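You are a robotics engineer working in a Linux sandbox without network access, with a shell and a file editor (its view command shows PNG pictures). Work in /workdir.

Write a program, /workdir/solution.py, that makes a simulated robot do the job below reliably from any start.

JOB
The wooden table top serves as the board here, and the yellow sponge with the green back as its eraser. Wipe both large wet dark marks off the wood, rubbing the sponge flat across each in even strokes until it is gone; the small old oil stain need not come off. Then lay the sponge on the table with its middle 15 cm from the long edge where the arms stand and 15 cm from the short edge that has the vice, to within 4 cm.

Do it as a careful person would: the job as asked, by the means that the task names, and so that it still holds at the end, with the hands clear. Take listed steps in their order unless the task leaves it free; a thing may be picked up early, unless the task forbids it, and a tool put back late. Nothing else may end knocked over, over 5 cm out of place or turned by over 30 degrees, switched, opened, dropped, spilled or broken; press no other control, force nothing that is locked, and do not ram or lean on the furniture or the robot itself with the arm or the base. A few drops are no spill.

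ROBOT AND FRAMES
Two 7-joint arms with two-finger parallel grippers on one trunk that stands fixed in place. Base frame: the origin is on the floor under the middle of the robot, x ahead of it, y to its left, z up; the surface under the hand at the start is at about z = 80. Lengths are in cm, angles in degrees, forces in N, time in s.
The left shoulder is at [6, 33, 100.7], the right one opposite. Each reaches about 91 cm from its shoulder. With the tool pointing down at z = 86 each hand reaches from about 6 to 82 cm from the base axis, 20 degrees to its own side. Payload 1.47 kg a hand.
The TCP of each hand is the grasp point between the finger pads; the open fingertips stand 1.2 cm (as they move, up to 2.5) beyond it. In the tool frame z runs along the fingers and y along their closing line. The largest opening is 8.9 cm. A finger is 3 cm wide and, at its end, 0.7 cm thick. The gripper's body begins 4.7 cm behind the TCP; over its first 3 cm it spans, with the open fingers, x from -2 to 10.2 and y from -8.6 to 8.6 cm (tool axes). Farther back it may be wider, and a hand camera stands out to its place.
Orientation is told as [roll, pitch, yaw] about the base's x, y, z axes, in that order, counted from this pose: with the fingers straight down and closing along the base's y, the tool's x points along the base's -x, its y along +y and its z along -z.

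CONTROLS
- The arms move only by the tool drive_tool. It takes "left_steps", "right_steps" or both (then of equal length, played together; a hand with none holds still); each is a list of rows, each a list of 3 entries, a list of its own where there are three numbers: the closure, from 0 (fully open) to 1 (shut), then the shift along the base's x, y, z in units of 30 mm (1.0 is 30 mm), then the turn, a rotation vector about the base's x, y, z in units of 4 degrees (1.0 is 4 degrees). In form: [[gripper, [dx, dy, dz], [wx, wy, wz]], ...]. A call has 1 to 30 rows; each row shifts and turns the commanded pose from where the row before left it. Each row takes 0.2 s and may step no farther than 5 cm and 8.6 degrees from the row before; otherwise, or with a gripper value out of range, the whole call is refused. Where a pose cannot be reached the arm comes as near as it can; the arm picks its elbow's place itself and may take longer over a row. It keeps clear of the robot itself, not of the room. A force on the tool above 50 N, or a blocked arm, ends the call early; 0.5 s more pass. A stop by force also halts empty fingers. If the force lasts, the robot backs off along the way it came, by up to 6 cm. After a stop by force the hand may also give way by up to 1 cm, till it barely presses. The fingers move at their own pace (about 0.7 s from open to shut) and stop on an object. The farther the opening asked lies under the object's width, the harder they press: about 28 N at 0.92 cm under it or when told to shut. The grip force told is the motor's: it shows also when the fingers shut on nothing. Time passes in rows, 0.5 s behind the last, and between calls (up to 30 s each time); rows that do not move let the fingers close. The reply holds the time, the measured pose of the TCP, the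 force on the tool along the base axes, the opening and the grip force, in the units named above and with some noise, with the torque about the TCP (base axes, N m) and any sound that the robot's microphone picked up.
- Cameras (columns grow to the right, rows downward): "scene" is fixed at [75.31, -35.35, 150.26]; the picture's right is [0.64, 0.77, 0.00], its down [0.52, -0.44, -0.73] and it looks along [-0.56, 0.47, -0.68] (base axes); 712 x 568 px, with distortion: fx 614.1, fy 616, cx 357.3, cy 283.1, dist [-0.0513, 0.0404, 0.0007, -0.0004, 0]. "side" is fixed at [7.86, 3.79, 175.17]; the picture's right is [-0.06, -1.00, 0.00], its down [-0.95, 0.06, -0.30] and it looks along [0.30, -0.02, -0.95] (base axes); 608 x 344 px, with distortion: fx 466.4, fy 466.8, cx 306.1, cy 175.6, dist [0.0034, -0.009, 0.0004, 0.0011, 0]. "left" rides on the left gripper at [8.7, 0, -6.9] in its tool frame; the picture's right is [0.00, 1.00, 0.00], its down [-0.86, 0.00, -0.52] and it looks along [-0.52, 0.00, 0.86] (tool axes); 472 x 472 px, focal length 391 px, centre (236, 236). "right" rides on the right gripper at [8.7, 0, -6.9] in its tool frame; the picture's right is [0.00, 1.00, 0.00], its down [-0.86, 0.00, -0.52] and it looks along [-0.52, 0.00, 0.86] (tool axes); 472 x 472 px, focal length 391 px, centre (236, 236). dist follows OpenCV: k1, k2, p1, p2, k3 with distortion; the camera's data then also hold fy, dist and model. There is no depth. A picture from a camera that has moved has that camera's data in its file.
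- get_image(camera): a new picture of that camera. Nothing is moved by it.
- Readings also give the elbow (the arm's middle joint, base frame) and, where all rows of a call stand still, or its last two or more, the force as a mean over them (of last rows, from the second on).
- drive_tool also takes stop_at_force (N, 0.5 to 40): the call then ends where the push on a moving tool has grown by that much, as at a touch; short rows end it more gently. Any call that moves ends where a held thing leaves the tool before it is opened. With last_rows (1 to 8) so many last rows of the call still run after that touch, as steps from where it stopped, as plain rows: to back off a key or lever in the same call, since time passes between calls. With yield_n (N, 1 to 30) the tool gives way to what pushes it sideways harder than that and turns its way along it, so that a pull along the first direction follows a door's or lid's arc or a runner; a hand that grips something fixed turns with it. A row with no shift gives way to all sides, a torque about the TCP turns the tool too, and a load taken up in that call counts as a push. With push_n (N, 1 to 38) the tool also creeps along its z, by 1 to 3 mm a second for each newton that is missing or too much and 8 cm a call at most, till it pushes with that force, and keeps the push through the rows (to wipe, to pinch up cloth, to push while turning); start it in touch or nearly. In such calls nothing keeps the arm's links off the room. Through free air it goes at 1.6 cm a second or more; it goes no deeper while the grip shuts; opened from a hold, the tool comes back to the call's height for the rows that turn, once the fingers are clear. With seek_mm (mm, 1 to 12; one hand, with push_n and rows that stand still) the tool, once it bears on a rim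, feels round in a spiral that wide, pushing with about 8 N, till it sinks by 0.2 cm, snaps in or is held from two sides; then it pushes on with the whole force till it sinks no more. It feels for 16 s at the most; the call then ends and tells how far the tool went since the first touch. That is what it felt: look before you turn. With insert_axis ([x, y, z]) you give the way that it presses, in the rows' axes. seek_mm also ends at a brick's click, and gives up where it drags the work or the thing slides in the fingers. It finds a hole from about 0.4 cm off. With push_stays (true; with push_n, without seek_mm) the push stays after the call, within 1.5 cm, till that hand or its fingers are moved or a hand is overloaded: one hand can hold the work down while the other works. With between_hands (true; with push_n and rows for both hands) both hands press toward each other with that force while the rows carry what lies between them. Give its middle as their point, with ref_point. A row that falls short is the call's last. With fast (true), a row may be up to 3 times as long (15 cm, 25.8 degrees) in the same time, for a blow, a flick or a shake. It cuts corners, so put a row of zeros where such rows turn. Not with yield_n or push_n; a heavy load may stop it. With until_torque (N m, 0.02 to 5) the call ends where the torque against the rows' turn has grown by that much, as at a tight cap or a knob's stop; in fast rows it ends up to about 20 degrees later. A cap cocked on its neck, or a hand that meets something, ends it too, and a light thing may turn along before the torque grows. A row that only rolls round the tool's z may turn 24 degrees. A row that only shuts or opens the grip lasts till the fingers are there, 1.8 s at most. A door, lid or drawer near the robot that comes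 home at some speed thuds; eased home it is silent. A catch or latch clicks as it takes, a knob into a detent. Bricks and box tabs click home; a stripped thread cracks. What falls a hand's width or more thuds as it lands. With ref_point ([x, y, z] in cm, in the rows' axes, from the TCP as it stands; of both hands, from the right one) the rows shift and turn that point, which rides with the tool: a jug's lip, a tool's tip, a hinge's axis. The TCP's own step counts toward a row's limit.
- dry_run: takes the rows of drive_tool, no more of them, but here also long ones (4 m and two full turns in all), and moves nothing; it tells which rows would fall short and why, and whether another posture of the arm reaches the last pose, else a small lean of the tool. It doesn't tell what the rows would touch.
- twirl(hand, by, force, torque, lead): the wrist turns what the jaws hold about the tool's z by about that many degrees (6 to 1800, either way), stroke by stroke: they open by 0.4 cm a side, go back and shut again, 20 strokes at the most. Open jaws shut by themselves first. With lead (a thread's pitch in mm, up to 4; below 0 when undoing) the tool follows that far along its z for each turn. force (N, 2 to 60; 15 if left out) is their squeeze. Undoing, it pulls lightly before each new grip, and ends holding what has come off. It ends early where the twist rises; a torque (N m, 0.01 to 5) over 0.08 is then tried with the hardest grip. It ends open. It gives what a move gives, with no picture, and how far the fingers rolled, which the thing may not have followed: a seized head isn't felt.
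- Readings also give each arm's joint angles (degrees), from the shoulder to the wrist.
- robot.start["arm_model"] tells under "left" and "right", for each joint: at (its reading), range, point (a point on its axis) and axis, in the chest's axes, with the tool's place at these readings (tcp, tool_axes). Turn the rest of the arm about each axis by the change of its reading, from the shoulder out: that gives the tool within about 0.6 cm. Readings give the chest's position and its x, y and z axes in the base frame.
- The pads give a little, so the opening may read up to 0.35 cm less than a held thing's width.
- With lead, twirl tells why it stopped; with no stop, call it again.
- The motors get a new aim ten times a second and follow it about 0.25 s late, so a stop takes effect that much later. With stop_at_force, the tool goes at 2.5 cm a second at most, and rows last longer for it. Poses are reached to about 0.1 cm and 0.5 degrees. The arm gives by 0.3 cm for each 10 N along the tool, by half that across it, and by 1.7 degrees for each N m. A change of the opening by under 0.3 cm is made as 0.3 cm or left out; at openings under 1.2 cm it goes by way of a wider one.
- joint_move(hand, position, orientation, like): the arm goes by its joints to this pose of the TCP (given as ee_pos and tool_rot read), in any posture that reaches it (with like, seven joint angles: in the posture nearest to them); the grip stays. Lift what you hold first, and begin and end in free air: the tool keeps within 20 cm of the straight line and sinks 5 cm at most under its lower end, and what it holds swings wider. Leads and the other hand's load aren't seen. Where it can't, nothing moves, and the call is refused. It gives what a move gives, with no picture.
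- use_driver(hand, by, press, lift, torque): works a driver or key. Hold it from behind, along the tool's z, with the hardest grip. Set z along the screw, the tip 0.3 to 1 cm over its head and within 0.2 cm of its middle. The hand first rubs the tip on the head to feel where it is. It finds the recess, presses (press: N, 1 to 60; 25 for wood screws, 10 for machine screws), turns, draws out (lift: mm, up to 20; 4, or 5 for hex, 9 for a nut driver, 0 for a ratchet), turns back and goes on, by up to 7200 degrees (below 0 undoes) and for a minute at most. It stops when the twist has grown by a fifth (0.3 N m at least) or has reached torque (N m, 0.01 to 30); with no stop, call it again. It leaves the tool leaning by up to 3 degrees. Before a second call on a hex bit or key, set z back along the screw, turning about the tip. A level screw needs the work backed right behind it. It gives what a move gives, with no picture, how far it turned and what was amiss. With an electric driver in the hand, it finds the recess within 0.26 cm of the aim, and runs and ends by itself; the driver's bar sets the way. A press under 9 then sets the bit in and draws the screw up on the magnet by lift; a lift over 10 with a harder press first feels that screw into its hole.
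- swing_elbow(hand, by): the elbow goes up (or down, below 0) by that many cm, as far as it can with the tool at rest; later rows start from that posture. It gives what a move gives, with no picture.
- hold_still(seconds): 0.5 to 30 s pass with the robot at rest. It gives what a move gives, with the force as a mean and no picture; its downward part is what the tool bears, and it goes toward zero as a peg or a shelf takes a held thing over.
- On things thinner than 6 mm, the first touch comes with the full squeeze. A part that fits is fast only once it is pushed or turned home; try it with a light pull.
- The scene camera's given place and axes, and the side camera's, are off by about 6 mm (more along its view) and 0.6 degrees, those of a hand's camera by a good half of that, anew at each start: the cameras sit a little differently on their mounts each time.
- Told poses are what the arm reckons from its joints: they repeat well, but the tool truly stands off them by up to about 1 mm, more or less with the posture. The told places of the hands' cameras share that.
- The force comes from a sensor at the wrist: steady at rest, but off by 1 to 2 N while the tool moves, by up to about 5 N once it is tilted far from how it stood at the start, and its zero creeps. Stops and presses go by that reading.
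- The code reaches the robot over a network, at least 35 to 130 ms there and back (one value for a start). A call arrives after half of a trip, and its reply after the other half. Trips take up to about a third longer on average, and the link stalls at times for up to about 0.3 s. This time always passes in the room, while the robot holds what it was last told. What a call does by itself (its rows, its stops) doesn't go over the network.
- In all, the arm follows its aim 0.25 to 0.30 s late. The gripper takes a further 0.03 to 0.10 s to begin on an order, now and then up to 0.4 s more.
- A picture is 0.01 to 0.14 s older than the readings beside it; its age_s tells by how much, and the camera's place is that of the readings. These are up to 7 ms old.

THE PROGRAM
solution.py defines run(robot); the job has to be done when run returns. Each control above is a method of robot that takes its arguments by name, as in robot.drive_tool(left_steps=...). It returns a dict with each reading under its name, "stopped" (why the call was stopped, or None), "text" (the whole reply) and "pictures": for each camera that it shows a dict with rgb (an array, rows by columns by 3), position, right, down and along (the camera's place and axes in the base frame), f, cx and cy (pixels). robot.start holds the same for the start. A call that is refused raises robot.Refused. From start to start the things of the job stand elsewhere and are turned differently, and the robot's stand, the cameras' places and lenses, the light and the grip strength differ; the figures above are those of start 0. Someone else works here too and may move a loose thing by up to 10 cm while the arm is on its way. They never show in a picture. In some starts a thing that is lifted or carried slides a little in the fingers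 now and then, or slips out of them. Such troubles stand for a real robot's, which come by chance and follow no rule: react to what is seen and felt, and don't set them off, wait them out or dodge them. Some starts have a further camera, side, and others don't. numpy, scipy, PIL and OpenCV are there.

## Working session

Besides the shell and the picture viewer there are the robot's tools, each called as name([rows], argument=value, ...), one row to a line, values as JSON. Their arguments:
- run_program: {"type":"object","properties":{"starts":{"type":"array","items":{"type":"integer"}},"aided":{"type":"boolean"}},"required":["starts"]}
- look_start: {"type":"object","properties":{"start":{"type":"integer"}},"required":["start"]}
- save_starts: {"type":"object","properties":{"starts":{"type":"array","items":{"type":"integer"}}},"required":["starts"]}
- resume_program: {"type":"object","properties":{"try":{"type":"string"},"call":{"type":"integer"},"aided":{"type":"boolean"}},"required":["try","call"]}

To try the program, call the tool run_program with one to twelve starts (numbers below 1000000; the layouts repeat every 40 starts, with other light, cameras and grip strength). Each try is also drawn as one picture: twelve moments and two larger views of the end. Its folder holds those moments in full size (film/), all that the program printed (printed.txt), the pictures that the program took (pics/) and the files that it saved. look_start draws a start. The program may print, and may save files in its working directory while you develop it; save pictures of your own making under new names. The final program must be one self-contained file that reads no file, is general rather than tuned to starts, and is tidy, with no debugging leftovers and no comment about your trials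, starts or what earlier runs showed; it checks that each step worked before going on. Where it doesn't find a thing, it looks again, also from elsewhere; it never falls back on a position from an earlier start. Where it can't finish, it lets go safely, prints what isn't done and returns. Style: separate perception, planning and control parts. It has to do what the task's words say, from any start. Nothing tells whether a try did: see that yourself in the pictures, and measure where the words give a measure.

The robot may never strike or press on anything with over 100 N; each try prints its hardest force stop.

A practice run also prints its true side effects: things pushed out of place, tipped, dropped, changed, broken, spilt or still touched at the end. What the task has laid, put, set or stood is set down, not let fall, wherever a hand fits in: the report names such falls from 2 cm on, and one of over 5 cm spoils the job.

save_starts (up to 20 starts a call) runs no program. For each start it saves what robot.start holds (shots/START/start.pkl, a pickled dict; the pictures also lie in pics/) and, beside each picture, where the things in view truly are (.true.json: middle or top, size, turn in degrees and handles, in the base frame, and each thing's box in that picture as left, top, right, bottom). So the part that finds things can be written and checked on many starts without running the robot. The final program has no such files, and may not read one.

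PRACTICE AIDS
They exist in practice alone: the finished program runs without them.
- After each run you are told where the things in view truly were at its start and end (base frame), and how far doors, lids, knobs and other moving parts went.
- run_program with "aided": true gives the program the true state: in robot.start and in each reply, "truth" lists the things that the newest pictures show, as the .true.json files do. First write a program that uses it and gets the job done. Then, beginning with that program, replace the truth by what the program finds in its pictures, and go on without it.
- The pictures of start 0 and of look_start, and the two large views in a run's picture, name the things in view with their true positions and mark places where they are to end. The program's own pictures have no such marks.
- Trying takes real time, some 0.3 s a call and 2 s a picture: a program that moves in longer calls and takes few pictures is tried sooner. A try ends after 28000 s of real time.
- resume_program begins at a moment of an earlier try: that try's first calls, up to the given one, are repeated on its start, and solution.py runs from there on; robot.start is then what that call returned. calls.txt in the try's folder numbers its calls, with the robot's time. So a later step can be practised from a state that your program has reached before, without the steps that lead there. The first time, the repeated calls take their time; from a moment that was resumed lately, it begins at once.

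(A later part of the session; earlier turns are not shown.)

```bash
cd /workdir; cat dev/wrap.py dev/scen.py; for s in 9 8 5; do echo == $s; cat runs/009_start$s/printed.txt; cat runs/009_start$s/log.txt | cut -c1-220; done
```

```text
# ---- development wrapper
_LOG=open('log.txt','w'); _T=[0]
def _log(*a): print('%6.1f'%_T[0],*a,file=_LOG,flush=True)
def _fmt(v):
    if isinstance(v,Pose): return 'P(%.1f,%.1f,%.1f y%.0f l%.0f)'%(*v.xy,v.z,v.yaw,math.hypot(*v.lean))
    if isinstance(v,Mark): return 'M(%.0f,%.0f)'%tuple(v.centre)
    if isinstance(v,Sponge): return 'S(%.1f,%.1f y%.0f)'%(*v.centre,v.yaw)
    if isinstance(v,np.ndarray): return 'mask%.1f'%area_of(v) if v.dtype==bool and v.size>100 else str(np.round(v,1))
    if isinstance(v,(tuple,list)): return '('+' '.join(map(_fmt,v[:3]))+')'
    if isinstance(v,float): return '%.2f'%v
    return str(v) if isinstance(v,(str,int,bool,np.bool_,type(None))) else '.'
def _trace(owner,name,before=False):
    f=owner[name] if isinstance(owner,dict) else getattr(owner,name)
    def g(*a,**k):
        if before: _log('>',name,*[x for x in map(_fmt,a) if x!='.'])
        try: r=f(*a,**k)
        except Exception as e:
            _log('!',name,repr(e)); raise
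        if not before: _log('=',name,_fmt(r))
        return r
    owner.__setitem__(name,g) if isinstance(owner,dict) else setattr(owner,name,g)
for _n in ('find_sponge','still_in_place','held_edge','plan_next','plan_drag'): _trace(globals(),_n)
for _n in ('survey','search_sponge','pick_up','drag_clear','let_go','rest_sponge','inspect','rub','wipe','lay','withdraw'): _trace(Job,_n,True)
_drive=Arm.drive
def _d(self,rows,**o):
    r=_drive(self,rows,**o);_T[0]=self.reply['t']
    _log('   ',self.hand[0],len(rows),''.join(k[0] for k in o),_fmt(self.pose),'F',self.reading('force'),'w',self.reading('width'),self.reading('grasp_force'),'j7',self.reading('joint angles')[6],(self.reply['stopped'] or '')[:90],*[l for l in self.reply['text'].split('\n') if 'sound' in l or 'short' in l or 'heard' in l]);return r
Arm.drive=_d
_judge=Mark.judge
def _j(self,latest):
    a0=area_of(self.cells); prev=self.views[-1]; _judge(self,latest)
    ins=grown(self.cells,.6)&prev.seen&latest.seen; ar=(np.linalg.norm(GRID-self.centre,axis=-1)<DROP_RANGE)&~ins&prev.wood&latest.wood
    r,s=brightening(prev,latest,ar); d=brightening(self.views[0],latest,ar)[1]
    _log('JUDGE',np.round(self.centre),'round',self.rounds,'gone',self.gone,'area %.1f->%.1f fade %.4f sure %.3f around %.3f'%(a0,area_of(self.cells),r[ins].mean(),s[ins].max(),d[ar].min()))
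Mark.judge=_j
_run=run
def run(robot):
    _run(robot)
    robot.get_image(camera='scene')

# ---- development scenarios (aided): provoke the troubles that are rare by themselves
def _true_sponge(reply):
    t=reply.get('truth'); t=t.get('things',t) if isinstance(t,dict) else t
    if isinstance(t,dict): t=[x for v in t.values() for x in (v if isinstance(v,list) else v.get('things',[]))]
    return [x for x in t if x['name']=='sponge'][0]['centre'][:2]
_S={0:(43.9,23.8),1:(66.6,-16.7),2:(54.1,16.6),3:(47.7,-6.4),4:(65.8,7.3),5:(70.5,17.6),6:(60.9,8.6),7:(66.9,-15.7),8:(71.4,9.9),9:(74.4,20.0),10:(65.8,8.5),11:(58.1,5.1),12:(57.6,.8),13:(49.7,15.2),14:(52.5,-11.7),15:(55.5,14.6),16:(70.1,4.7),17:(57.2,-2.2),18:(52.7,13.2),19:(58.5,10.6)}
def _once(owner,name,hook,nth=1):
    f=owner[name] if isinstance(owner,dict) else getattr(owner,name); n=[0]
    def g(*a,**k):
        n[0]+=1
        if n[0]==nth:
            _log('SCENARIO hook',name); return hook(f,*a,**k)
        return f(*a,**k)
    owner.__setitem__(name,g) if isinstance(owner,dict) else setattr(owner,name,g)
def _drop(arm):
    c=arm.closure; z=arm.pose; arm.set_fingers(READY); arm.move(z.at(max(z.z,87.0))); arm.set_fingers(c)
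def _nowipe():
    def w(self,mark):
        mark.wiper=self.holder; self.carry_to(mark.centre); self.check_grip(); mark.gone=True
    Job.wipe=w
def _put(where,drop=False,resurvey=False):
    def hook(f,job):
        f(job)
        if job.sponge is None: job.search_sponge()
        old=job.sponge
        xy,yaw,tilt=where(job)
        hand='left' if xy[1]>-5 else 'right'
        while job.holder!=hand: job.bring_into(hand)
        arm=job.arms[hand]
        job.carry_to(job.table.point(34,28))
        yaw=min((yaw,yaw+180),key=lambda y:abs(twist(hand,Pose(xy,0,y))))
        lean=tuple(tilt*heading(bearing(hand,xy)-90))
        arm.move(replace(arm.pose,yaw=yaw),2); arm.move(Pose(np.array([min(xy[0],72),arm.pose.xy[1]]),87,yaw,lean),2); arm.move(Pose(xy,(86.6 if drop else 87.5),yaw,lean),1.5)
        if not drop: arm.feel_down(arm.pose.at(84.3))
        arm.set_fingers(.14); job.holder=None; arm.rise(); job.park(hand); job.sponge=old
        _log('SCENARIO placed',xy,yaw); job.robot.get_image(camera='scene')
        if resurvey: job.sponge=None; f(job)
    _once(Job,'survey',hook)
def _scenario(n):
    _nowipe()
    if n==9: _put(lambda j:(np.array([83.,17.]),-12,20))
    if n==8: _put(lambda j:(np.array([79.,3.]),70,16))
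    if n==5: _put(lambda j:(j.table.point(38,17.6),0,0))
    if n==6: _put(lambda j:(j.table.point(38,18.3),90,0))
    if n==10: _put(lambda j:(j.table.point(41,32.3),0,0),drop=True)
    if n==14:     # moved at the last moment, along its length
        def h(f,job,hand):
            job.sponge=Sponge(job.sponge.centre+2.5*heading(job.sponge.yaw),job.sponge.yaw); s=job.sponge
            G=globals(); a,b=G['find_sponge'],G['still_in_place']; G['find_sponge']=lambda p:s; G['still_in_place']=lambda p,q:True
            try: f(job,hand)
            finally: G['find_sponge'],G['still_in_place']=a,b
        _once(Job,'pick_up',h)
    if n==17:     # moved at the last moment, across
        def h(f,job,hand):
            job.sponge=Sponge(job.sponge.centre+2.2*heading(job.sponge.yaw+90),job.sponge.yaw); s=job.sponge
            G=globals(); a,b=G['find_sponge'],G['still_in_place']; n=[0]
            def fs(p,*k,**kk):
                n[0]+=1; return s if n[0]==1 else a(p,*k,**kk)
            G['find_sponge']=fs; G['still_in_place']=lambda p,q:True
            try: f(job,hand)
            finally: G['find_sponge'],G['still_in_place']=a,b
        _once(Job,'pick_up',h)
    if n==19:     # blocked descent that the map does not foresee
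        def where(j):
            globals()['KNUCKLE_SPAN']=8.0
            return j.table.point(38,17.6),0,0
        _put(where)
    if n==16: _put(lambda j:(j.table.point(50,42.5),90,8),drop=True)
_run2=run
def run(robot):
    c=_true_sponge(robot.start); n=min(_S,key=lambda k:distance(_S[k],c)); _log('SCENARIO',n); _scenario(n); _run2(robot)
== 9
Stopped: the sponge was not found lying with its green back up
Not done: 2 of the wet marks not seen to be gone; the sponge is not laid on its place
   0.0 SCENARIO 9
   0.0 SCENARIO hook survey
   0.0 > survey
   6.4     l 29  P(25.9,58.1,108.1 y-129 l0) F [-0.2, 0.3, 0.0] w 8.88 0.1 j7 7.2 
  11.2     r 21  P(47.7,-21.5,112.2 y-165 l7) F [0.0, 0.1, 0.0] w 8.88 0.0 j7 -0.7 
  11.2 = find_sponge None
  13.1     r 4  P(58.1,-15.9,109.6 y-162 l32) F [-0.2, 0.1, 0.4] w 8.88 0.0 j7 -1.1 
  13.1 = find_sponge None
  16.7     r 14  P(26.1,-58.1,108.0 y129 l0) F [0.0, 0.0, -0.4] w 8.88 0.0 j7 13.2 
  20.4     l 12  P(59.0,23.9,109.6 y170 l30) F [-0.4, -0.1, 0.1] w 8.88 0.0 j7 -2.7 
  20.4 = find_sponge S(74.4,20.5 y-154)
  23.3     l 6  P(45.0,6.1,111.0 y146 l16) F [-0.3, 0.1, 0.2] w 8.88 0.0 j7 -5.7 
  23.3 = find_sponge None
  26.0     l 6  P(45.8,26.9,113.1 y172 l0) F [-0.1, -0.1, 0.4] w 8.88 0.0 j7 -1.7 
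  26.0 = find_sponge None
  26.0 > pick_up left
  28.5     l 8  P(72.1,21.0,98.1 y-154 l0) F [0.1, -0.1, 1.1] w 8.0 0.2 j7 38.9 
  28.5 = find_sponge S(74.5,20.3 y-154)
  30.3     l 1  P(72.9,20.6,95.0 y-154 l0) F [-0.1, -0.1, 0.2] w 8.0 0.0 j7 39.3 
  31.6     l 3  P(74.0,20.4,91.0 y-154 l0) F [-0.2, 0.0, -0.2] w 8.0 0.1 j7 39.4 
  31.6 = still_in_place True
  36.4     l 16 s P(74.5,20.2,83.4 y-154 l0) F [-0.1, 0.1, 0.3] w 8.0 0.1 j7 40.5 
  37.5     l 1  P(74.5,20.1,83.8 y-154 l0) F [-0.5, 0.4, 4.4] w 4.16 8.8 j7 40.7 
  37.5 = held_edge [220. 206.]
  38.6     l 2  P(74.4,20.2,86.5 y-154 l0) F [0.1, 0.1, -0.3] w 4.08 7.1 j7 40.4 
  39.7     l 2  P(73.0,17.0,87.1 y-154 l0) F [-0.3, -0.1, 0.2] w 4.08 7.6 j7 43.5 
  41.4     l 5  P(63.2,15.7,87.0 y-179 l0) F [-0.2, 0.0, 0.2] w 4.08 7.6 j7 23.5 
  42.4     l 2  P(63.2,15.8,87.0 y168 l0) F [-0.2, 0.1, 0.1] w 4.08 6.7 j7 11.5 
  44.1     l 5  P(71.9,15.7,86.9 y168 l20) F [-0.5, 0.0, -0.2] w 4.08 6.8 j7 14.5 
  46.2     l 8  P(83.1,17.0,87.6 y168 l20) F [-0.2, -0.1, 0.3] w 4.08 6.8 j7 5.5 
  48.6     l 7 s P(83.2,16.9,84.6 y168 l20) F [1.0, 0.1, 2.3] w 4.12 7.9 j7 6.1 stopped in row 7 (left hand): the force on the tool changed by as much as was asked; the c
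  49.8     l 1  P(83.1,17.0,84.5 y168 l20) F [-0.4, 0.0, 0.2] w 7.6 0.0 j7 6.1 
  51.3     l 4  P(80.8,17.5,98.0 y168 l20) F [-0.4, 0.0, 0.5] w 7.6 0.0 j7 5.0 
  56.2     l 18  P(26.1,57.9,108.1 y-129 l0) F [-0.3, 0.1, 0.2] w 7.6 0.0 j7 5.4 
  56.2 SCENARIO placed [83. 17.] 168
  56.2 = plan_next (M(46,11) left)
  56.2 > pick_up left
  60.6     l 15  P(71.9,21.1,98.1 y-154 l0) F [-0.2, 0.0, 0.0] w 8.0 0.1 j7 41.9 
  60.6 = find_sponge None
  60.6 > search_sponge
  62.8     l 7  P(60.9,23.0,109.3 y170 l35) F [-0.4, 0.2, -0.2] w 8.0 0.2 j7 -6.3 
  62.8 = find_sponge None
  64.8     l 2  P(65.0,21.1,109.0 y168 l45) F [-0.7, 0.2, 0.0] w 8.0 0.1 j7 -4.7 
  64.8 = find_sponge S(84.2,17.3 y170)
  64.8 = plan_next (M(44,-15) right)
  64.8 > drag_clear
  64.8 > search_sponge
  64.8 = find_sponge S(84.2,17.3 y170)
  64.8 = plan_drag [-11.3   4.1]
  69.1     l 6  P(83.0,17.5,97.9 y168 l25) F [-0.6, -0.3, -0.1] w 1.96 0.0 j7 7.5 
  70.2     l 3  P(83.3,17.5,92.0 y169 l25) F [-0.4, 0.1, 0.2] w 1.96 0.0 j7 9.5 
  73.2     l 12 s P(83.3,17.5,86.3 y169 l25) F [-0.5, 0.0, 0.2] w 1.96 0.0 j7 10.1 
  74.6     l 6 s P(83.3,17.4,85.8 y169 l25) F [-0.6, 0.5, 2.6] w 1.96 0.1 j7 10.2 stopped in row 4 (left hand): the force on the tool changed by as much as was asked; the c
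  80.3     l 26  P(72.0,21.6,84.9 y168 l25) F [-0.4, 0.1, -0.1] w 1.96 0.0 j7 14.3 
  81.7     l 4  P(72.0,21.5,97.9 y168 l25) F [-0.4, -0.2, -0.3] w 1.96 0.1 j7 7.7 
  81.7 = plan_next (M(46,11) left)
  81.7 > pick_up left
  83.1     l 4  P(72.1,21.6,98.2 y170 l1) F [-0.1, 0.1, 0.6] w 8.04 0.1 j7 5.9 
  83.1 = find_sponge None
  83.1 > search_sponge
  85.6     l 5  P(60.5,23.4,109.3 y170 l33) F [-0.6, 0.0, 0.1] w 8.04 0.0 j7 -5.3 
  85.6 = find_sponge None
  87.4     l 1  P(63.2,21.4,109.2 y169 l40) F [-0.5, 0.0, 0.1] w 8.04 0.0 j7 -4.4 
  87.4 = find_sponge None
  91.1     l 14  P(25.9,58.0,107.9 y-129 l0) F [-0.7, -0.3, 0.1] w 8.04 0.1 j7 1.8 
  91.1 = find_sponge None
  94.3     l 11  P(59.8,31.3,109.7 y178 l30) F [-0.5, 0.0, 0.7] w 8.04 0.0 j7 -4.8 
  94.3 = find_sponge None
  95.7     l 3  P(63.1,20.2,109.1 y167 l41) F [-0.7, -0.3, 0.7] w 8.04 0.1 j7 -4.2 
  95.7 = find_sponge None
  95.7 = find_sponge None
  99.7     l 14  P(25.9,58.1,107.9 y-128 l0) F [0.0, 0.2, 0.2] w 8.04 0.1 j7 2.4 
 102.6     r 11  P(47.8,-21.5,112.1 y-164 l7) F [-0.3, 0.1, -0.4] w 8.88 0.0 j7 -1.1 
 102.6 = find_sponge None
 104.2     r 4  P(58.1,-15.9,109.5 y-162 l32) F [-0.4, 0.1, 0.2] w 8.88 0.1 j7 -1.2 
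 104.2 = find_sponge None
 107.8     r 14  P(26.0,-58.1,108.1 y129 l0) F [0.0, 0.4, 0.0] w 8.88 0.1 j7 11.7 
 110.8     l 12  P(59.2,23.7,109.7 y170 l30) F [-0.6, 0.0, 0.0] w 8.04 0.1 j7 -4.9 
 110.8 = find_sponge None
 112.1     l 2  P(63.2,21.4,109.1 y168 l41) F [-0.7, 0.1, 0.2] w 8.04 0.0 j7 -5.7 
 112.1 = find_sponge None
 114.9     l 6  P(45.1,6.1,110.9 y145 l16) F [-0.2, 0.0, 0.4] w 8.04 0.0 j7 -9.3 
 114.9 = find_sponge None
 117.6     l 6  P(45.7,27.1,113.1 y172 l0) F [0.0, -0.1, 0.1] w 8.04 0.1 j7 -4.9 
 117.6 = find_sponge None
 120.4     l 10  P(26.0,58.0,108.1 y-128 l0) F [0.0, 0.2, 0.3] w 8.04 0.1 j7 3.2 
 122.0     r 5  P(43.2,-50.3,113.0 y155 l1) F [-0.3, -0.5, 0.2] w 8.88 0.1 j7 2.5 
 122.0 = find_sponge None
 123.5     r 4  P(55.3,-41.0,110.4 y171 l22) F [-0.4, -0.3, -0.4] w 8.88 0.0 j7 1.7 
 123.5 = find_sponge None
 126.1     r 9  P(50.8,-8.0,110.1 y-151 l25) F [-0.1, -0.1, 0.1] w 8.88 0.0 j7 -2.7 
 126.1 = find_sponge None
 127.9     r 4  P(38.4,-6.0,112.6 y-140 l4) F [-0.2, 0.2, -0.1] w 8.88 0.0 j7 -4.2 
 127.9 = find_sponge None
 132.2     r 14  P(26.1,-57.9,108.0 y129 l0) F [0.0, 0.0, -0.2] w 8.88 0.0 j7 14.7 
 134.8     l 10  P(53.9,30.1,110.9 y177 l17) F [0.1, 0.4, 0.5] w 8.04 0.1 j7 -4.1 
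 134.8 = find_sponge None
 137.0     l 7  P(38.6,8.5,113.1 y143 l1) F [-0.2, 0.3, 0.1] w 8.04 0.1 j7 -7.9 
 137.0 = find_sponge None
 139.8     l 10  P(35.4,46.5,113.1 y-156 l1) F [0.2, 0.1, 0.5] w 8.04 0.1 j7 -1.7 
 139.8 = find_sponge None
 139.8 ! search_sponge Trouble('the sponge was not found lying with its green back up')
 139.8 ! pick_up Trouble('the sponge was not found lying with its green back up')
 139.8 > withdraw
 141.3     l 4  P(26.1,58.0,108.0 y-129 l0) F [0.3, -0.3, 0.0] w 8.04 0.1 j7 4.7 
== 8
Stopped: the sponge was not found lying with its green back up
Not done: 2 of the wet marks not seen to be gone; the sponge is not laid on its place
   0.0 SCENARIO 8
   0.0 SCENARIO hook survey
   0.0 > survey
   6.4     l 29  P(25.9,58.0,107.9 y-128 l0) F [0.3, 0.0, -0.2] w 8.88 0.0 j7 6.9 
  11.3     r 21  P(47.7,-21.6,112.2 y-165 l6) F [0.1, 0.2, 0.4] w 8.88 0.1 j7 2.7 
  11.3 = find_sponge None
  13.1     r 4  P(58.1,-15.8,109.6 y-162 l32) F [0.4, 0.2, 0.4] w 8.88 0.0 j7 3.0 
  13.1 = find_sponge None
  17.0     r 14  P(26.1,-58.0,108.0 y129 l0) F [0.2, 0.2, 0.0] w 8.88 0.1 j7 21.7 
  20.8     l 12  P(59.0,23.9,109.6 y170 l30) F [0.3, -0.3, -0.1] w 8.88 0.1 j7 -2.7 
  20.8 = find_sponge S(71.6,10.0 y51)
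  23.9     l 6  P(45.0,6.0,110.9 y145 l16) F [0.8, 0.1, -0.1] w 8.88 0.0 j7 -5.8 
  23.9 = find_sponge None
  26.1     l 6  P(45.8,27.2,113.2 y172 l0) F [0.3, 0.4, -0.1] w 8.88 0.1 j7 -2.6 
  26.1 = find_sponge None
  26.1 > pick_up left
  29.9     l 9  P(69.2,10.8,98.0 y-130 l1) F [0.3, -0.2, 0.1] w 8.0 0.1 j7 73.8 
  29.9 = find_sponge S(71.6,10.1 y50)
  31.8     l 1  P(70.3,10.5,95.1 y-130 l0) F [0.2, 0.3, 0.2] w 8.0 0.0 j7 73.8 
  33.2     l 3  P(71.3,10.2,91.0 y-130 l0) F [-0.1, -0.2, -0.1] w 8.0 0.1 j7 73.3 
  33.2 = still_in_place True
  38.1     l 16 s P(71.6,10.2,83.2 y-130 l0) F [0.4, -0.3, -0.4] w 8.0 0.0 j7 73.9 
  39.4     l 1  P(71.8,10.1,83.7 y-130 l0) F [-1.1, 0.1, 4.0] w 4.08 9.4 j7 73.7 
  39.4 = held_edge [242.5 210. ]
  41.1     l 2  P(71.7,10.2,86.6 y-130 l0) F [0.4, -0.1, -0.1] w 4.12 7.8 j7 73.3 
  42.4     l 3  P(69.1,5.0,87.0 y-130 l0) F [0.3, 0.2, -0.1] w 4.12 7.2 j7 78.2 
  44.4     l 7  P(62.9,4.9,86.9 y179 l0) F [0.1, -0.4, 0.4] w 4.12 6.8 j7 35.3 
  47.8     l 14  P(62.9,4.9,86.9 y70 l0) F [0.4, 0.0, -0.3] w 4.12 7.3 j7 -66.8 
  49.6     l 5  P(71.9,4.9,87.0 y70 l16) F [0.7, -0.2, 0.1] w 4.12 7.7 j7 -67.3 
  51.3     l 5  P(78.5,3.1,87.5 y70 l16) F [0.3, -0.2, -0.3] w 4.12 6.9 j7 -81.4  left hand out of reach, approached as far as the arm can: row 5 (row 5: the arm is stretched; short by 0.5 cm and 0.0 degrees)
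  53.3     l 7 s P(78.5,3.1,84.3 y70 l16) F [0.6, -0.6, 0.8] w 4.12 8.1 j7 -78.9 
  54.6     l 1  P(78.5,3.1,84.3 y70 l16) F [0.2, -0.2, -0.1] w 7.6 0.1 j7 -78.9 
  56.1     l 4  P(75.0,4.6,97.9 y70 l16) F [0.3, -0.5, 0.9] w 7.6 0.0 j7 -77.2 
  61.0     l 21  P(26.0,57.9,108.0 y-128 l0) F [0.0, -0.1, 0.0] w 7.6 0.1 j7 -3.6 
  61.0 SCENARIO placed [79.  3.] 70
  61.0 = plan_next (M(45,0) left)
  61.0 > pick_up left
  65.2     l 17  P(69.5,10.8,98.0 y-129 l0) F [0.8, 0.2, 0.6] w 8.0 0.0 j7 81.3 
  65.2 = find_sponge None
  65.2 > search_sponge
  68.2     l 10  P(58.8,14.5,109.4 y160 l35) F [0.2, -0.5, 0.1] w 8.0 0.0 j7 24.1 
  68.2 = find_sponge S(79.7,3.1 y72)
  68.2 = plan_next (M(43,-25) right)
  68.2 > drag_clear
  68.2 > search_sponge
  69.6     l 2  P(61.6,10.5,109.0 y158 l44) F [0.6, -0.1, -0.3] w 8.0 0.0 j7 26.2 
  69.6 = find_sponge S(79.7,3.0 y71)
  69.6 = plan_drag [-9.2  7.7]
  74.6     l 6  P(78.7,3.4,98.1 y158 l25) F [0.2, -0.5, -0.1] w 1.96 0.1 j7 13.9 
  76.8     l 4  P(78.7,3.3,91.9 y158 l25) F [-0.1, -0.6, -0.5] w 1.96 0.1 j7 17.3 
  79.8     l 12 s P(78.8,3.3,86.3 y158 l25) F [0.3, -0.9, 0.1] w 1.96 0.1 j7 20.6 
  81.5     l 6 s P(78.9,3.3,85.7 y158 l25) F [-0.2, 0.1, 2.4] w 1.96 0.0 j7 20.6 stopped in row 5 (left hand): the force on the tool changed by as much as was asked; the c
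  87.3     l 26  P(69.7,11.1,84.7 y158 l25) F [0.4, -0.6, 0.3] w 1.96 0.2 j7 29.8 
  89.5     l 4  P(69.7,11.1,97.8 y158 l25) F [0.7, -0.3, 0.1] w 1.96 0.0 j7 20.5 
  89.5 = plan_next (M(45,0) left)
  89.5 > pick_up left
  93.1     l 12  P(69.2,11.1,98.0 y71 l0) F [0.2, -0.3, -0.1] w 8.03 0.0 j7 -74.2 
  93.1 = find_sponge None
  93.1 > search_sponge
  96.6     l 12  P(58.3,15.0,109.4 y161 l33) F [0.4, -0.9, -0.1] w 8.03 0.1 j7 20.0 
  96.6 = find_sponge None
  98.8     l 2  P(61.4,9.7,109.0 y157 l45) F [0.4, -0.6, -0.4] w 8.03 0.0 j7 19.2 
  98.8 = find_sponge S(80.4,2.0 y55)
  98.8 = plan_next (M(43,-25) right)
  98.8 > drag_clear
  98.8 > search_sponge
 100.0     l 1  P(62.1,9.6,109.0 y157 l45) F [0.5, -2.0, -0.2] w 8.03 0.1 j7 17.1 
 100.0 = find_sponge S(80.5,2.0 y55)
 100.0 = plan_drag [-10.3   8.7]
 105.5     l 6  P(78.3,3.0,98.1 y157 l25) F [0.2, -0.2, -0.2] w 2.0 0.0 j7 12.8 
 107.7     l 4  P(79.5,2.1,91.9 y157 l25) F [0.3, -0.4, 0.2] w 2.0 0.1 j7 13.4 
 110.8     l 12 s P(79.7,2.4,86.3 y157 l25) F [0.3, -0.8, 0.0] w 2.0 0.1 j7 14.9 
 112.2     l 5 s P(79.6,2.4,85.7 y158 l25) F [-0.1, -1.1, 2.5] w 2.0 0.1 j7 16.0 stopped in row 4 (left hand): the force on the tool changed by as much as was asked; the c
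 118.6     l 29  P(69.3,11.0,84.8 y158 l25) F [0.1, -0.7, 0.1] w 2.0 0.1 j7 24.0 
 120.0     l 4  P(69.3,11.0,98.0 y158 l25) F [0.9, -0.5, 0.2] w 2.0 0.0 j7 15.0 
 120.0 = plan_next (M(45,0) left)
 120.0 > pick_up left
 123.6     l 14  P(69.2,11.1,98.0 y55 l0) F [0.6, 0.4, 0.5] w 8.0 0.0 j7 -91.8 
 123.6 = find_sponge None
 123.6 > search_sponge
 127.3     l 14  P(58.2,14.9,109.5 y161 l33) F [0.4, -0.5, -0.6] w 8.0 0.1 j7 -20.1 
 127.3 = find_sponge None
 131.1     l 14  P(25.9,58.0,108.0 y-129 l1) F [1.0, -0.3, -0.1] w 8.0 0.1 j7 -8.7 
 131.1 = find_sponge None
 135.4     l 12  P(59.4,27.7,109.7 y174 l30) F [0.4, -0.5, 0.1] w 8.0 0.2 j7 -15.0 
 135.4 = find_sponge None
 137.1     l 4  P(58.8,12.3,109.2 y159 l36) F [0.4, -0.4, -0.3] w 8.0 0.0 j7 -17.1 
 137.1 = find_sponge None
 137.1 = find_sponge None
 142.0     l 15  P(26.1,58.0,108.1 y-129 l0) F [0.3, -0.1, -0.2] w 8.0 0.0 j7 -6.0 
 145.7     r 11  P(47.7,-21.6,112.1 y-164 l7) F [-0.1, 0.3, -0.2] w 8.88 0.1 j7 1.9 
 145.7 = find_sponge None
 148.2     r 4  P(58.3,-15.9,109.5 y-162 l32) F [-0.3, 0.0, -0.1] w 8.88 0.1 j7 1.4 
 148.2 = find_sponge None
 152.9     r 14  P(26.0,-57.9,108.0 y128 l0) F [-0.3, 0.0, 0.1] w 8.88 0.0 j7 20.5 
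 157.0     l 12  P(59.0,24.1,109.5 y170 l30) F [-0.1, -0.9, -0.1] w 8.0 0.0 j7 -12.5 
 157.0 = find_sponge None
 158.7     l 3  P(58.7,12.1,109.3 y159 l36) F [0.3, -0.8, 0.2] w 8.0 0.1 j7 -14.0 
 158.7 = find_sponge None
 160.7     l 4  P(44.8,6.2,111.0 y145 l16) F [0.3, -0.6, -0.1] w 8.0 0.1 j7 -18.1 
 160.7 = find_sponge None
 162.9     l 6  P(45.8,27.1,113.1 y172 l0) F [0.3, -1.3, -0.1] w 8.0 0.0 j7 -10.2 
 162.9 = find_sponge None
 166.6     l 10  P(26.1,58.0,108.0 y-129 l0) F [0.5, 0.0, 0.1] w 8.0 0.0 j7 -4.3 
 169.0     r 5  P(43.0,-50.5,113.1 y155 l1) F [-0.1, 0.2, -0.1] w 8.88 0.0 j7 5.8 
 169.0 = find_sponge None
 170.9     r 4  P(55.4,-40.8,110.3 y171 l22) F [0.2, 0.5, -0.2] w 8.88 0.2 j7 5.1 
 170.9 = find_sponge None
 173.9     r 9  P(50.8,-8.0,110.2 y-151 l25) F [0.0, 0.4, -0.2] w 8.88 0.0 j7 0.8 
 173.9 = find_sponge None
 176.5     r 4  P(38.5,-6.0,112.4 y-140 l4) F [0.1, 0.4, 0.1] w 8.88 0.0 j7 -0.4 
 176.5 = find_sponge None
 180.6     r 14  P(26.0,-58.0,108.0 y128 l0) F [0.0, 0.2, 0.0] w 8.88 0.2 j7 23.8 
 184.0     l 10  P(53.6,30.4,110.9 y177 l17) F [0.5, -0.8, 0.2] w 8.0 0.1 j7 -10.0 
 184.0 = find_sponge None
 187.2     l 7  P(38.8,8.4,113.0 y143 l0) F [0.5, -0.2, 0.2] w 8.0 0.0 j7 -14.3 
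 187.2 = find_sponge None
 190.9     l 10  P(35.2,46.3,113.2 y-156 l0) F [0.4, -0.4, -0.6] w 8.0 0.0 j7 -9.0 
 190.9 = find_sponge None
 190.9 ! search_sponge Trouble('the sponge was not found lying with its green back up')
 190.9 ! pick_up Trouble('the sponge was not found lying with its green back up')
 190.9 > withdraw
 192.7     l 4  P(26.0,58.0,108.0 y-128 l0) F [0.4, -0.3, 0.1] w 8.0 0.0 j7 -3.0 
== 5
Stopped: the sponge was not found lying with its green back up
Not done: 2 of the wet marks not seen to be gone; the sponge is not laid on its place
   0.0 SCENARIO 5
   0.0 SCENARIO hook survey
   0.0 > survey
   6.5     l 29  P(25.9,58.0,108.0 y-128 l0) F [0.3, 0.1, 0.0] w 8.87 0.1 j7 7.2 
  11.3     r 21  P(47.7,-21.5,112.1 y-165 l7) F [0.0, -0.4, -0.4] w 8.87 0.0 j7 2.4 
  11.3 = find_sponge None
  12.9     r 4  P(58.2,-15.9,109.6 y-162 l32) F [0.7, -0.8, -1.0] w 8.87 0.1 j7 1.7 
  12.9 = find_sponge None
  17.4     r 14  P(26.1,-58.0,108.0 y129 l0) F [0.2, -0.1, -0.4] w 8.87 0.1 j7 20.4 
  21.2     l 12  P(59.0,23.9,109.8 y170 l30) F [0.5, 0.3, -0.2] w 8.87 0.1 j7 -3.1 
  21.2 = find_sponge S(70.4,17.8 y158)
  24.2     l 6  P(45.0,6.1,110.9 y145 l16) F [0.9, 0.1, 0.1] w 8.87 0.0 j7 -6.1 
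  24.2 = find_sponge None
  26.3     l 6  P(45.8,27.1,113.1 y171 l0) F [0.6, 0.0, 0.1] w 8.87 0.0 j7 -3.1 
  26.3 = find_sponge None
  26.3 > pick_up left
  28.9     l 8  P(70.4,17.8,98.1 y159 l0) F [0.0, 0.0, -0.1] w 8.01 0.1 j7 -3.5 
  28.9 = find_sponge S(70.6,17.7 y159)
  30.8     l 1  P(70.7,17.6,95.0 y158 l0) F [0.4, 0.1, -0.1] w 8.01 0.1 j7 -3.7 
  31.8     l 2  P(70.6,17.7,91.2 y159 l0) F [0.3, -0.1, 0.3] w 8.01 0.1 j7 -2.6 
  31.8 = still_in_place True
  35.9     l 16 s P(70.8,17.7,83.4 y159 l0) F [0.3, -0.2, 0.0] w 8.01 0.0 j7 -1.9 
  37.1     l 1  P(70.8,17.6,83.7 y159 l0) F [-0.1, 0.3, 4.4] w 4.11 8.8 j7 -1.8 
  37.1 = held_edge [236. 201.]
  38.2     l 2  P(70.8,17.7,86.6 y159 l0) F [0.2, -0.1, -0.6] w 4.11 6.9 j7 -2.2 
  39.8     l 4  P(67.0,11.1,87.0 y159 l0) F [0.5, 0.1, -0.1] w 4.11 6.1 j7 4.7 
  41.0     l 3  P(62.9,10.4,87.0 y-179 l0) F [-0.1, 0.4, -0.5] w 4.11 7.3 j7 26.8 
  42.0     l 2  P(66.8,10.3,87.0 y180 l0) F [0.6, -0.1, 0.0] w 4.11 7.0 j7 24.9 
  44.2     l 7  P(66.8,20.7,87.5 y180 l0) F [0.3, 0.1, -0.2] w 4.11 6.6 j7 16.2 
  47.0     l 7 s P(66.8,20.8,84.2 y180 l0) F [0.7, -0.8, 0.7] w 4.11 7.3 j7 16.4 
  48.2     l 1  P(66.6,19.9,84.1 y179 l0) F [2.8, -9.8, -3.5] w 7.36 0.1 j7 16.6 
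  49.6     l 4  P(66.7,20.8,98.2 y180 l0) F [0.1, 0.0, -0.1] w 7.6 0.1 j7 15.0 
  50.4     l 1  P(66.6,19.9,97.9 y180 l0) F [0.3, 0.0, -0.1] w 7.6 0.1 j7 15.3 
  54.8     l 15  P(26.1,57.9,108.0 y-129 l0) F [0.6, 0.4, -0.4] w 7.6 0.1 j7 9.9 
  54.8 SCENARIO placed [66.80396203 20.77441908] 180
  54.8 = plan_next (M(45,5) left)
  54.8 > pick_up left
  58.8     l 16  P(70.3,17.7,98.1 y158 l0) F [0.0, -0.7, 0.2] w 8.01 0.0 j7 -5.2 
  58.8 = find_sponge None
  58.8 > search_sponge
  60.8     l 5  P(58.9,20.7,109.5 y167 l31) F [0.7, -0.2, 0.3] w 8.01 0.2 j7 -3.0 
  60.8 = find_sponge None
  62.2     l 2  P(52.8,24.4,110.8 y170 l17) F [0.1, -0.2, 0.0] w 8.01 0.0 j7 -1.9 
  62.2 = find_sponge None
  65.3     l 11  P(26.0,58.1,108.1 y-128 l0) F [0.6, 0.4, -0.2] w 8.01 0.0 j7 8.6 
  65.3 = find_sponge None
  65.3 = find_sponge None
  67.2     l 3  P(20.7,65.4,113.1 y-114 l0) F [0.5, -0.2, -0.2] w 8.01 0.0 j7 9.2 
  67.2 = find_sponge None
  69.2     l 5  P(16.1,47.0,113.1 y-126 l1) F [0.6, 0.2, -0.1] w 8.01 0.0 j7 13.6 
  69.2 = find_sponge None
  71.7     l 4  P(25.9,58.0,108.0 y-129 l0) F [0.5, 0.1, -0.1] w 8.01 0.1 j7 8.1 
  75.3     r 11  P(47.6,-21.6,112.1 y-165 l6) F [0.4, -0.4, -0.2] w 8.87 0.0 j7 2.0 
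  75.3 = find_sponge None
  77.8     r 4  P(58.2,-15.8,109.6 y-162 l32) F [0.5, -0.9, -1.2] w 8.87 0.1 j7 1.2 
  77.8 = find_sponge None
  82.2     r 14  P(26.1,-57.9,108.0 y129 l0) F [0.3, -0.2, 0.1] w 8.87 0.1 j7 18.8 
  86.1     l 12  P(59.1,24.0,109.8 y170 l30) F [0.5, 0.1, 0.0] w 8.01 0.0 j7 -2.2 
  86.1 = find_sponge None
  88.2     l 2  P(52.2,27.4,111.1 y173 l14) F [0.7, 0.4, -0.4] w 8.01 0.0 j7 -2.2 
  88.2 = find_sponge None
  90.4     l 6  P(45.0,6.1,111.0 y146 l16) F [0.2, 0.5, -0.3] w 8.01 0.0 j7 -4.8 
  90.4 = find_sponge None
  91.9     l 3  P(41.5,12.9,113.2 y151 l0) F [0.7, -0.1, -0.1] w 8.01 0.0 j7 -3.9 
  91.9 = find_sponge None
  93.6     l 4  P(45.9,27.2,113.0 y172 l0) F [0.7, 0.3, -0.2] w 8.01 0.1 j7 -2.0 
  93.6 = find_sponge None
  95.5     l 5  P(28.3,34.8,113.1 y-175 l0) F [0.0, -0.2, 0.1] w 8.01 0.2 j7 -1.9 
  95.5 = find_sponge None
  97.6     l 6  P(26.1,58.0,108.0 y-129 l1) F [0.5, 0.0, -0.3] w 8.01 0.2 j7 10.3 
  99.2     r 5  P(43.1,-50.4,113.1 y155 l0) F [0.2, -0.2, 0.4] w 8.87 0.0 j7 5.8 
  99.2 = find_sponge None
 101.7     r 4  P(55.3,-41.1,110.4 y171 l22) F [0.5, -0.6, -0.3] w 8.87 0.0 j7 4.3 
 101.7 = find_sponge None
 104.3     r 9  P(50.8,-7.9,110.2 y-151 l25) F [1.0, -0.7, -0.5] w 8.87 0.0 j7 0.6 
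 104.3 = find_sponge None
 106.7     r 4  P(38.5,-6.0,112.4 y-140 l4) F [0.2, -0.1, 0.1] w 8.87 0.0 j7 -1.0 
 106.7 = find_sponge None
 110.6     r 14  P(26.1,-58.0,108.0 y128 l0) F [0.1, 0.0, 0.3] w 8.87 0.1 j7 22.3 
 113.3     l 10  P(53.8,30.1,110.8 y177 l17) F [0.1, 0.1, -0.2] w 8.01 0.1 j7 -1.3 
 113.3 = find_sponge None
 114.7     l 2  P(47.8,33.7,112.7 y-179 l3) F [0.4, 0.2, -0.5] w 8.01 0.0 j7 -0.5 
 114.7 = find_sponge None
 117.8     l 7  P(38.7,8.5,113.1 y143 l0) F [0.1, 0.3, -0.2] w 8.01 0.0 j7 -4.1 
 117.8 = find_sponge None
 119.9     l 6  P(26.2,25.1,113.0 y158 l0) F [0.2, 0.3, -0.3] w 8.01 0.1 j7 -7.5 
 119.9 = find_sponge None
 122.7     l 6  P(35.2,46.3,113.2 y-155 l0) F [0.3, 0.0, -0.4] w 8.01 0.1 j7 5.9 
 122.7 = find_sponge None
 125.3     l 4  P(20.8,44.1,113.1 y-143 l0) F [0.8, 0.0, -0.4] w 8.01 0.0 j7 13.3 
 125.3 = find_sponge None
 125.3 ! search_sponge Trouble('the sponge was not found lying with its green back up')
 125.3 ! pick_up Trouble('the sponge was not found lying with its green back up')
 125.3 > withdraw
 127.0     l 4  P(26.0,58.0,107.9 y-129 l0) F [0.4, 0.4, 0.1] w 8.01 0.0 j7 12.9 
```

```bash
cd /workdir; sed -n 380,612p dev/main.py
```

```text
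        self.gone = not (drops or changed or (thick_parts(latest.wet, 1.8) & inside).any())
        self.cells = np.any([self.cells, *drops], axis=0)


# ------------------------------------------------------------------------------- planning

@dataclass
class Pose:
    """A pose of the TCP: fingers down, turned by yaw, then leant by a level rotation vector."""
    xy: np.ndarray
    z: float
    yaw: float
    lean: tuple = (0.0, 0.0)

    @property
    def position(self):
        return np.array([*self.xy, self.z])

    @property
    def rotation(self):
        return (Rotation.from_rotvec([*self.lean, 0.0], degrees=True)
                * Rotation.from_euler("z", self.yaw, degrees=True) * FINGERS_DOWN)

    def point(self, in_tool):
        return self.position + self.rotation.apply(in_tool)

    def at(self, z):
        return replace(self, z=z)

    def moving(self, in_tool, to):
        """This pose, shifted so that the tool's point comes to that place."""
        position = np.asarray(to) - self.rotation.apply(in_tool)
        return replace(self, xy=position[:2], z=position[2])


def bearing(hand, xy):
    return angle_of(xy - SHOULDER[hand][:2])


def twist(hand, pose):
    """About where the last joint stands at the pose: zero with the camera facing the shoulder."""
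    return wrap(SIDE[hand] * (pose.yaw - bearing(hand, pose.xy)) - 180.0)


def stretch(hand, pose):
    """The distance from the shoulder to the wrist at the pose."""
    axis = pose.rotation.apply([0.0, 0.0, 1.0])
    to_axis = pose.position - WRIST_BEHIND_TCP * axis - SHOULDER[hand]
    along = to_axis @ axis
    return math.hypot(along, distance(to_axis, along * axis) - WRIST_OFF_AXIS)


def reaches(hand, pose, margin=0.0):
    return 15.0 < stretch(hand, pose) < ARM_REACH - margin and abs(twist(hand, pose)) < MAX_TWIST


def above(hand, pose, z):
    """The pose raised to that height, and drawn in as far as the arm's length asks."""
    raised = pose.at(z)
    for _ in range(40):
        if stretch(hand, raised) > ARM_REACH:
            raised = replace(raised, xy=raised.xy - 0.25 * heading(bearing(hand, pose.xy)))
    return raised


def park_pose(hand):
    xy = SHOULDER[hand][:2] + [20.0, 25.0 * SIDE[hand]]
    return Pose(xy, TABLE_Z + 28.0, bearing(hand, xy) + 180.0)


def look_pose(hand, target):
    """A pose that has the target in the part of the hand's picture that the fingers leave free."""
    target = np.asarray(target, float)
    outward = bearing(hand, target)
    tilt = float(np.clip(distance(target, SHOULDER[hand][:2]) - 35.0, 0.0, 45.0))
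    camera = target - heading(outward) * LOOK_HEIGHT * math.tan(math.radians(tilt - 20.0))
    pose = Pose(target, 0.0, outward + 180.0, tuple(tilt * heading(outward - 90.0)))
    return pose.moving(CAMERA_IN_TOOL, [*camera, TABLE_Z + LOOK_HEIGHT])


def work_pose(table, xy):
    """The hand carrying the sponge over the place, with the sponge's length across the strokes."""
    return Pose(np.asarray(xy), CARRY_Z, angle_of(table.inward) + 180.0)


def goal_point(table):
    return table.point(GOAL_FROM_EDGES, GOAL_FROM_EDGES)


def plan_grasp(hand, sponge, table, margin=0.0):
    """The pose for taking the sponge by its long sides, or None if reach or room is lacking."""
    for span, things in ((FINGERTIP_SPAN, table.clutter), (KNUCKLE_SPAN, table.room == 0)):
        below = rectangle(sponge.centre, sponge.yaw, FINGER_WIDTH + 2 * margin, span + 2 * margin)
        if area_of(things & below) > 0.3:
            return None

    def awkwardness(pose):
        camera_room = table.room[cell_of(pose.point(CAMERA_IN_TOOL)[:2])]
        return abs(twist(hand, pose)) + 60.0 * max(0.0, 5.0 - camera_room)

    poses = [Pose(sponge.centre, GRASP_Z, sponge.yaw + turn) for turn in (0.0, 180.0)]
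    return min((pose for pose in poses if reaches(hand, pose, margin)), key=awkwardness, default=None)


def plan_touch(sponge):
    """The hand and the pose that set the fingertips on the sponge's back, leaning only to reach."""
    hand = min(HANDS, key=lambda hand: distance(sponge.centre, SHOULDER[hand][:2]))
    outward = bearing(hand, sponge.centre)
    for tilt in range(0, 41, 5):
        pose = Pose(sponge.centre, 0.0, outward + 180.0, tuple(tilt * heading(outward - 90.0)))
        pose = pose.moving([0.0, 0.0, FINGERTIP_DEPTH], [*sponge.centre, TABLE_Z + SPONGE_HEIGHT])
        if reaches(hand, pose.at(pose.z + 3.0)):
            return hand, pose
    raise Trouble("the sponge is out of reach")


def plan_drag(sponge, table):
    """The shortest straight shift over free wood after which the sponge is easy to take."""
    touching = area_of(table.clutter & sponge.outline())
    ways = [heading(angle) for angle in range(0, 360, 20)]
    for length in np.arange(1.5, 25.0, 1.5):
        ways = [way for way in ways
                if area_of(table.clutter & sponge.shifted(length * way).outline()) < touching + 0.5]
        for way in ways:
            there = sponge.shifted(length * way)
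            if (length >= 3.0 and table.free[cell_of(there.centre)]
                    and any(plan_grasp(hand, there, table, margin=2.0) for hand in HANDS)):
                return length * way
    raise Trouble("there is no free way to draw the sponge to where it can be taken")


def plan_strokes(table, wet, clutter):
    """The turning points of one round: lanes along the grain, each there and back.

    The lanes overlap by half and run out beyond the mark, less far where a thing is in the way.
    """
    extent = (GRID[wet] - table.corner) @ np.column_stack([table.inward, table.along])
    middle, size = (extent.max(axis=0) + extent.min(axis=0)) / 2, np.ptp(extent, axis=0)
    for margin in (3.0, 2.0, 1.0):
        swept = size + [2 * margin, 2 * SPONGE_WIDTH + margin]
        in_the_way = clutter & rectangle(table.point(*middle), angle_of(table.inward), *(swept + 1.0))
        if area_of(in_the_way) < 0.5:
            break
    span, stroke = np.maximum(swept - [SPONGE_LENGTH, SPONGE_WIDTH], 0.0)
    lanes = np.linspace(-span / 2, span / 2, 1 + math.ceil(span / (SPONGE_LENGTH / 2)))
    return [table.point(*np.maximum(middle + [lane, end * stroke / 2], SPONGE_LENGTH / 2))
            for lane in lanes for end in (-1, 1, -1)]


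def plan_next(table, marks, holder, sponge):
    """The mark to wipe next (None: lay the sponge down) and the hand to do it.

    The order is the one in which the sponge changes hands least often.
    """
    def able(points):
        return [hand for hand in HANDS if all(reaches(hand, work_pose(table, p)) for p in points)]

    first = [holder] if holder else [hand for hand in HANDS if plan_grasp(hand, sponge, table)]
    steps = [(mark, [mark.wiper] if mark.wiper else able(plan_strokes(table, mark.cells, table.clutter)))
             for mark in marks if not mark.gone and mark.rounds < MAX_ROUNDS]
    last_step = (None, able([goal_point(table)]))
    plans = []
    for order in itertools.permutations(steps):
        targets, able_hands = zip(*order, last_step)
        for hands in itertools.product(first or HANDS, *able_hands):
            changes = sum(a != b for a, b in zip(hands, hands[1:]))
            plans.append((changes, hands[0] != hands[1], targets[0], hands[1]))
    if not plans:
        raise Trouble("a mark or the sponge's place is out of reach")
    return min(plans, key=lambda plan: plan[:2])[2:]


def resting_point(table, marks, near):
    """The nearest bare, dry place that both hands reach with ease."""
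    taken = np.any([~table.free, *(mark.cells for mark in marks if not mark.gone)], axis=0)
    easy = np.all([np.linalg.norm(GRID - SHOULDER[hand][:2], axis=-1) < ARM_REACH for hand in HANDS],
                  axis=0)
    points = GRID[easy & ~grown(taken, 8.0) & (table.room > TURNING_ROOM)]
    if len(points) == 0:
        raise Trouble("there is no free place to rest the sponge")
    return points[np.argmin(np.linalg.norm(points - near, axis=1))]


def turning_point(table, start, end):
    """The first place on the way where the hand has room to turn and a clear run to the end."""
    def is_clear(a, b):
        room = [table.room[cell_of(point)] for point in np.linspace(a, b, 30)]
        return min(room) > min(room[0], room[-1], PASSING_ROOM) - 0.5

    coarse = np.s_[::10, ::10]
    points = [start] if table.room[cell_of(start)] > TURNING_ROOM else []
    points += sorted(GRID[coarse][table.room[coarse] > TURNING_ROOM],
                     key=lambda point: 2 * distance(start, point) + distance(point, end))
    return next((point for point in points if is_clear(start, point) and is_clear(point, end)), start)


def waiting_point(table, hand, mark):
    """Where the hand holds the sponge out of the view while the other hand looks at the mark."""
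    aside = mark.centre + [0.0, 28.0 * SIDE[hand]]
    return table.point(12.0, max(11.0, (aside - table.corner) @ table.along))


# -------------------------------------------------------------------------------- control

class Arm:
    """One arm: its readings, its straight moves, its grip and its camera."""

    def __init__(self, robot, hand):
        self.robot, self.hand = robot, hand
        self.reply = robot.start
        self.closure = OPEN

    def reading(self, name):
        return self.reply[f"{self.hand}_{name}"]

    @property
    def pose(self):
        turn = Rotation.from_euler("xyz", self.reading("tool_rot"), degrees=True)
        up = turn.apply([0.0, 0.0, 1.0])
        lean = math.degrees(math.acos(min(1.0, up[2]))) * heading(angle_of(up) + 90.0)
        unleant = Rotation.from_rotvec([*-lean, 0.0], degrees=True) * turn
        x, y, z = self.reading("ee_pos")
        return Pose(np.array([x, y]), z, angle_of(unleant.apply([1.0, 0.0, 0.0])), tuple(lean))

    @property
    def gripping(self):
        return self.reading("grasp_force") > HOLD_FORCE and self.reading("width") > 2.5

    @property
    def blocked(self):
        return np.linalg.norm(self.reading("force")) > BLOCK_FORCE

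    def picture(self):
```

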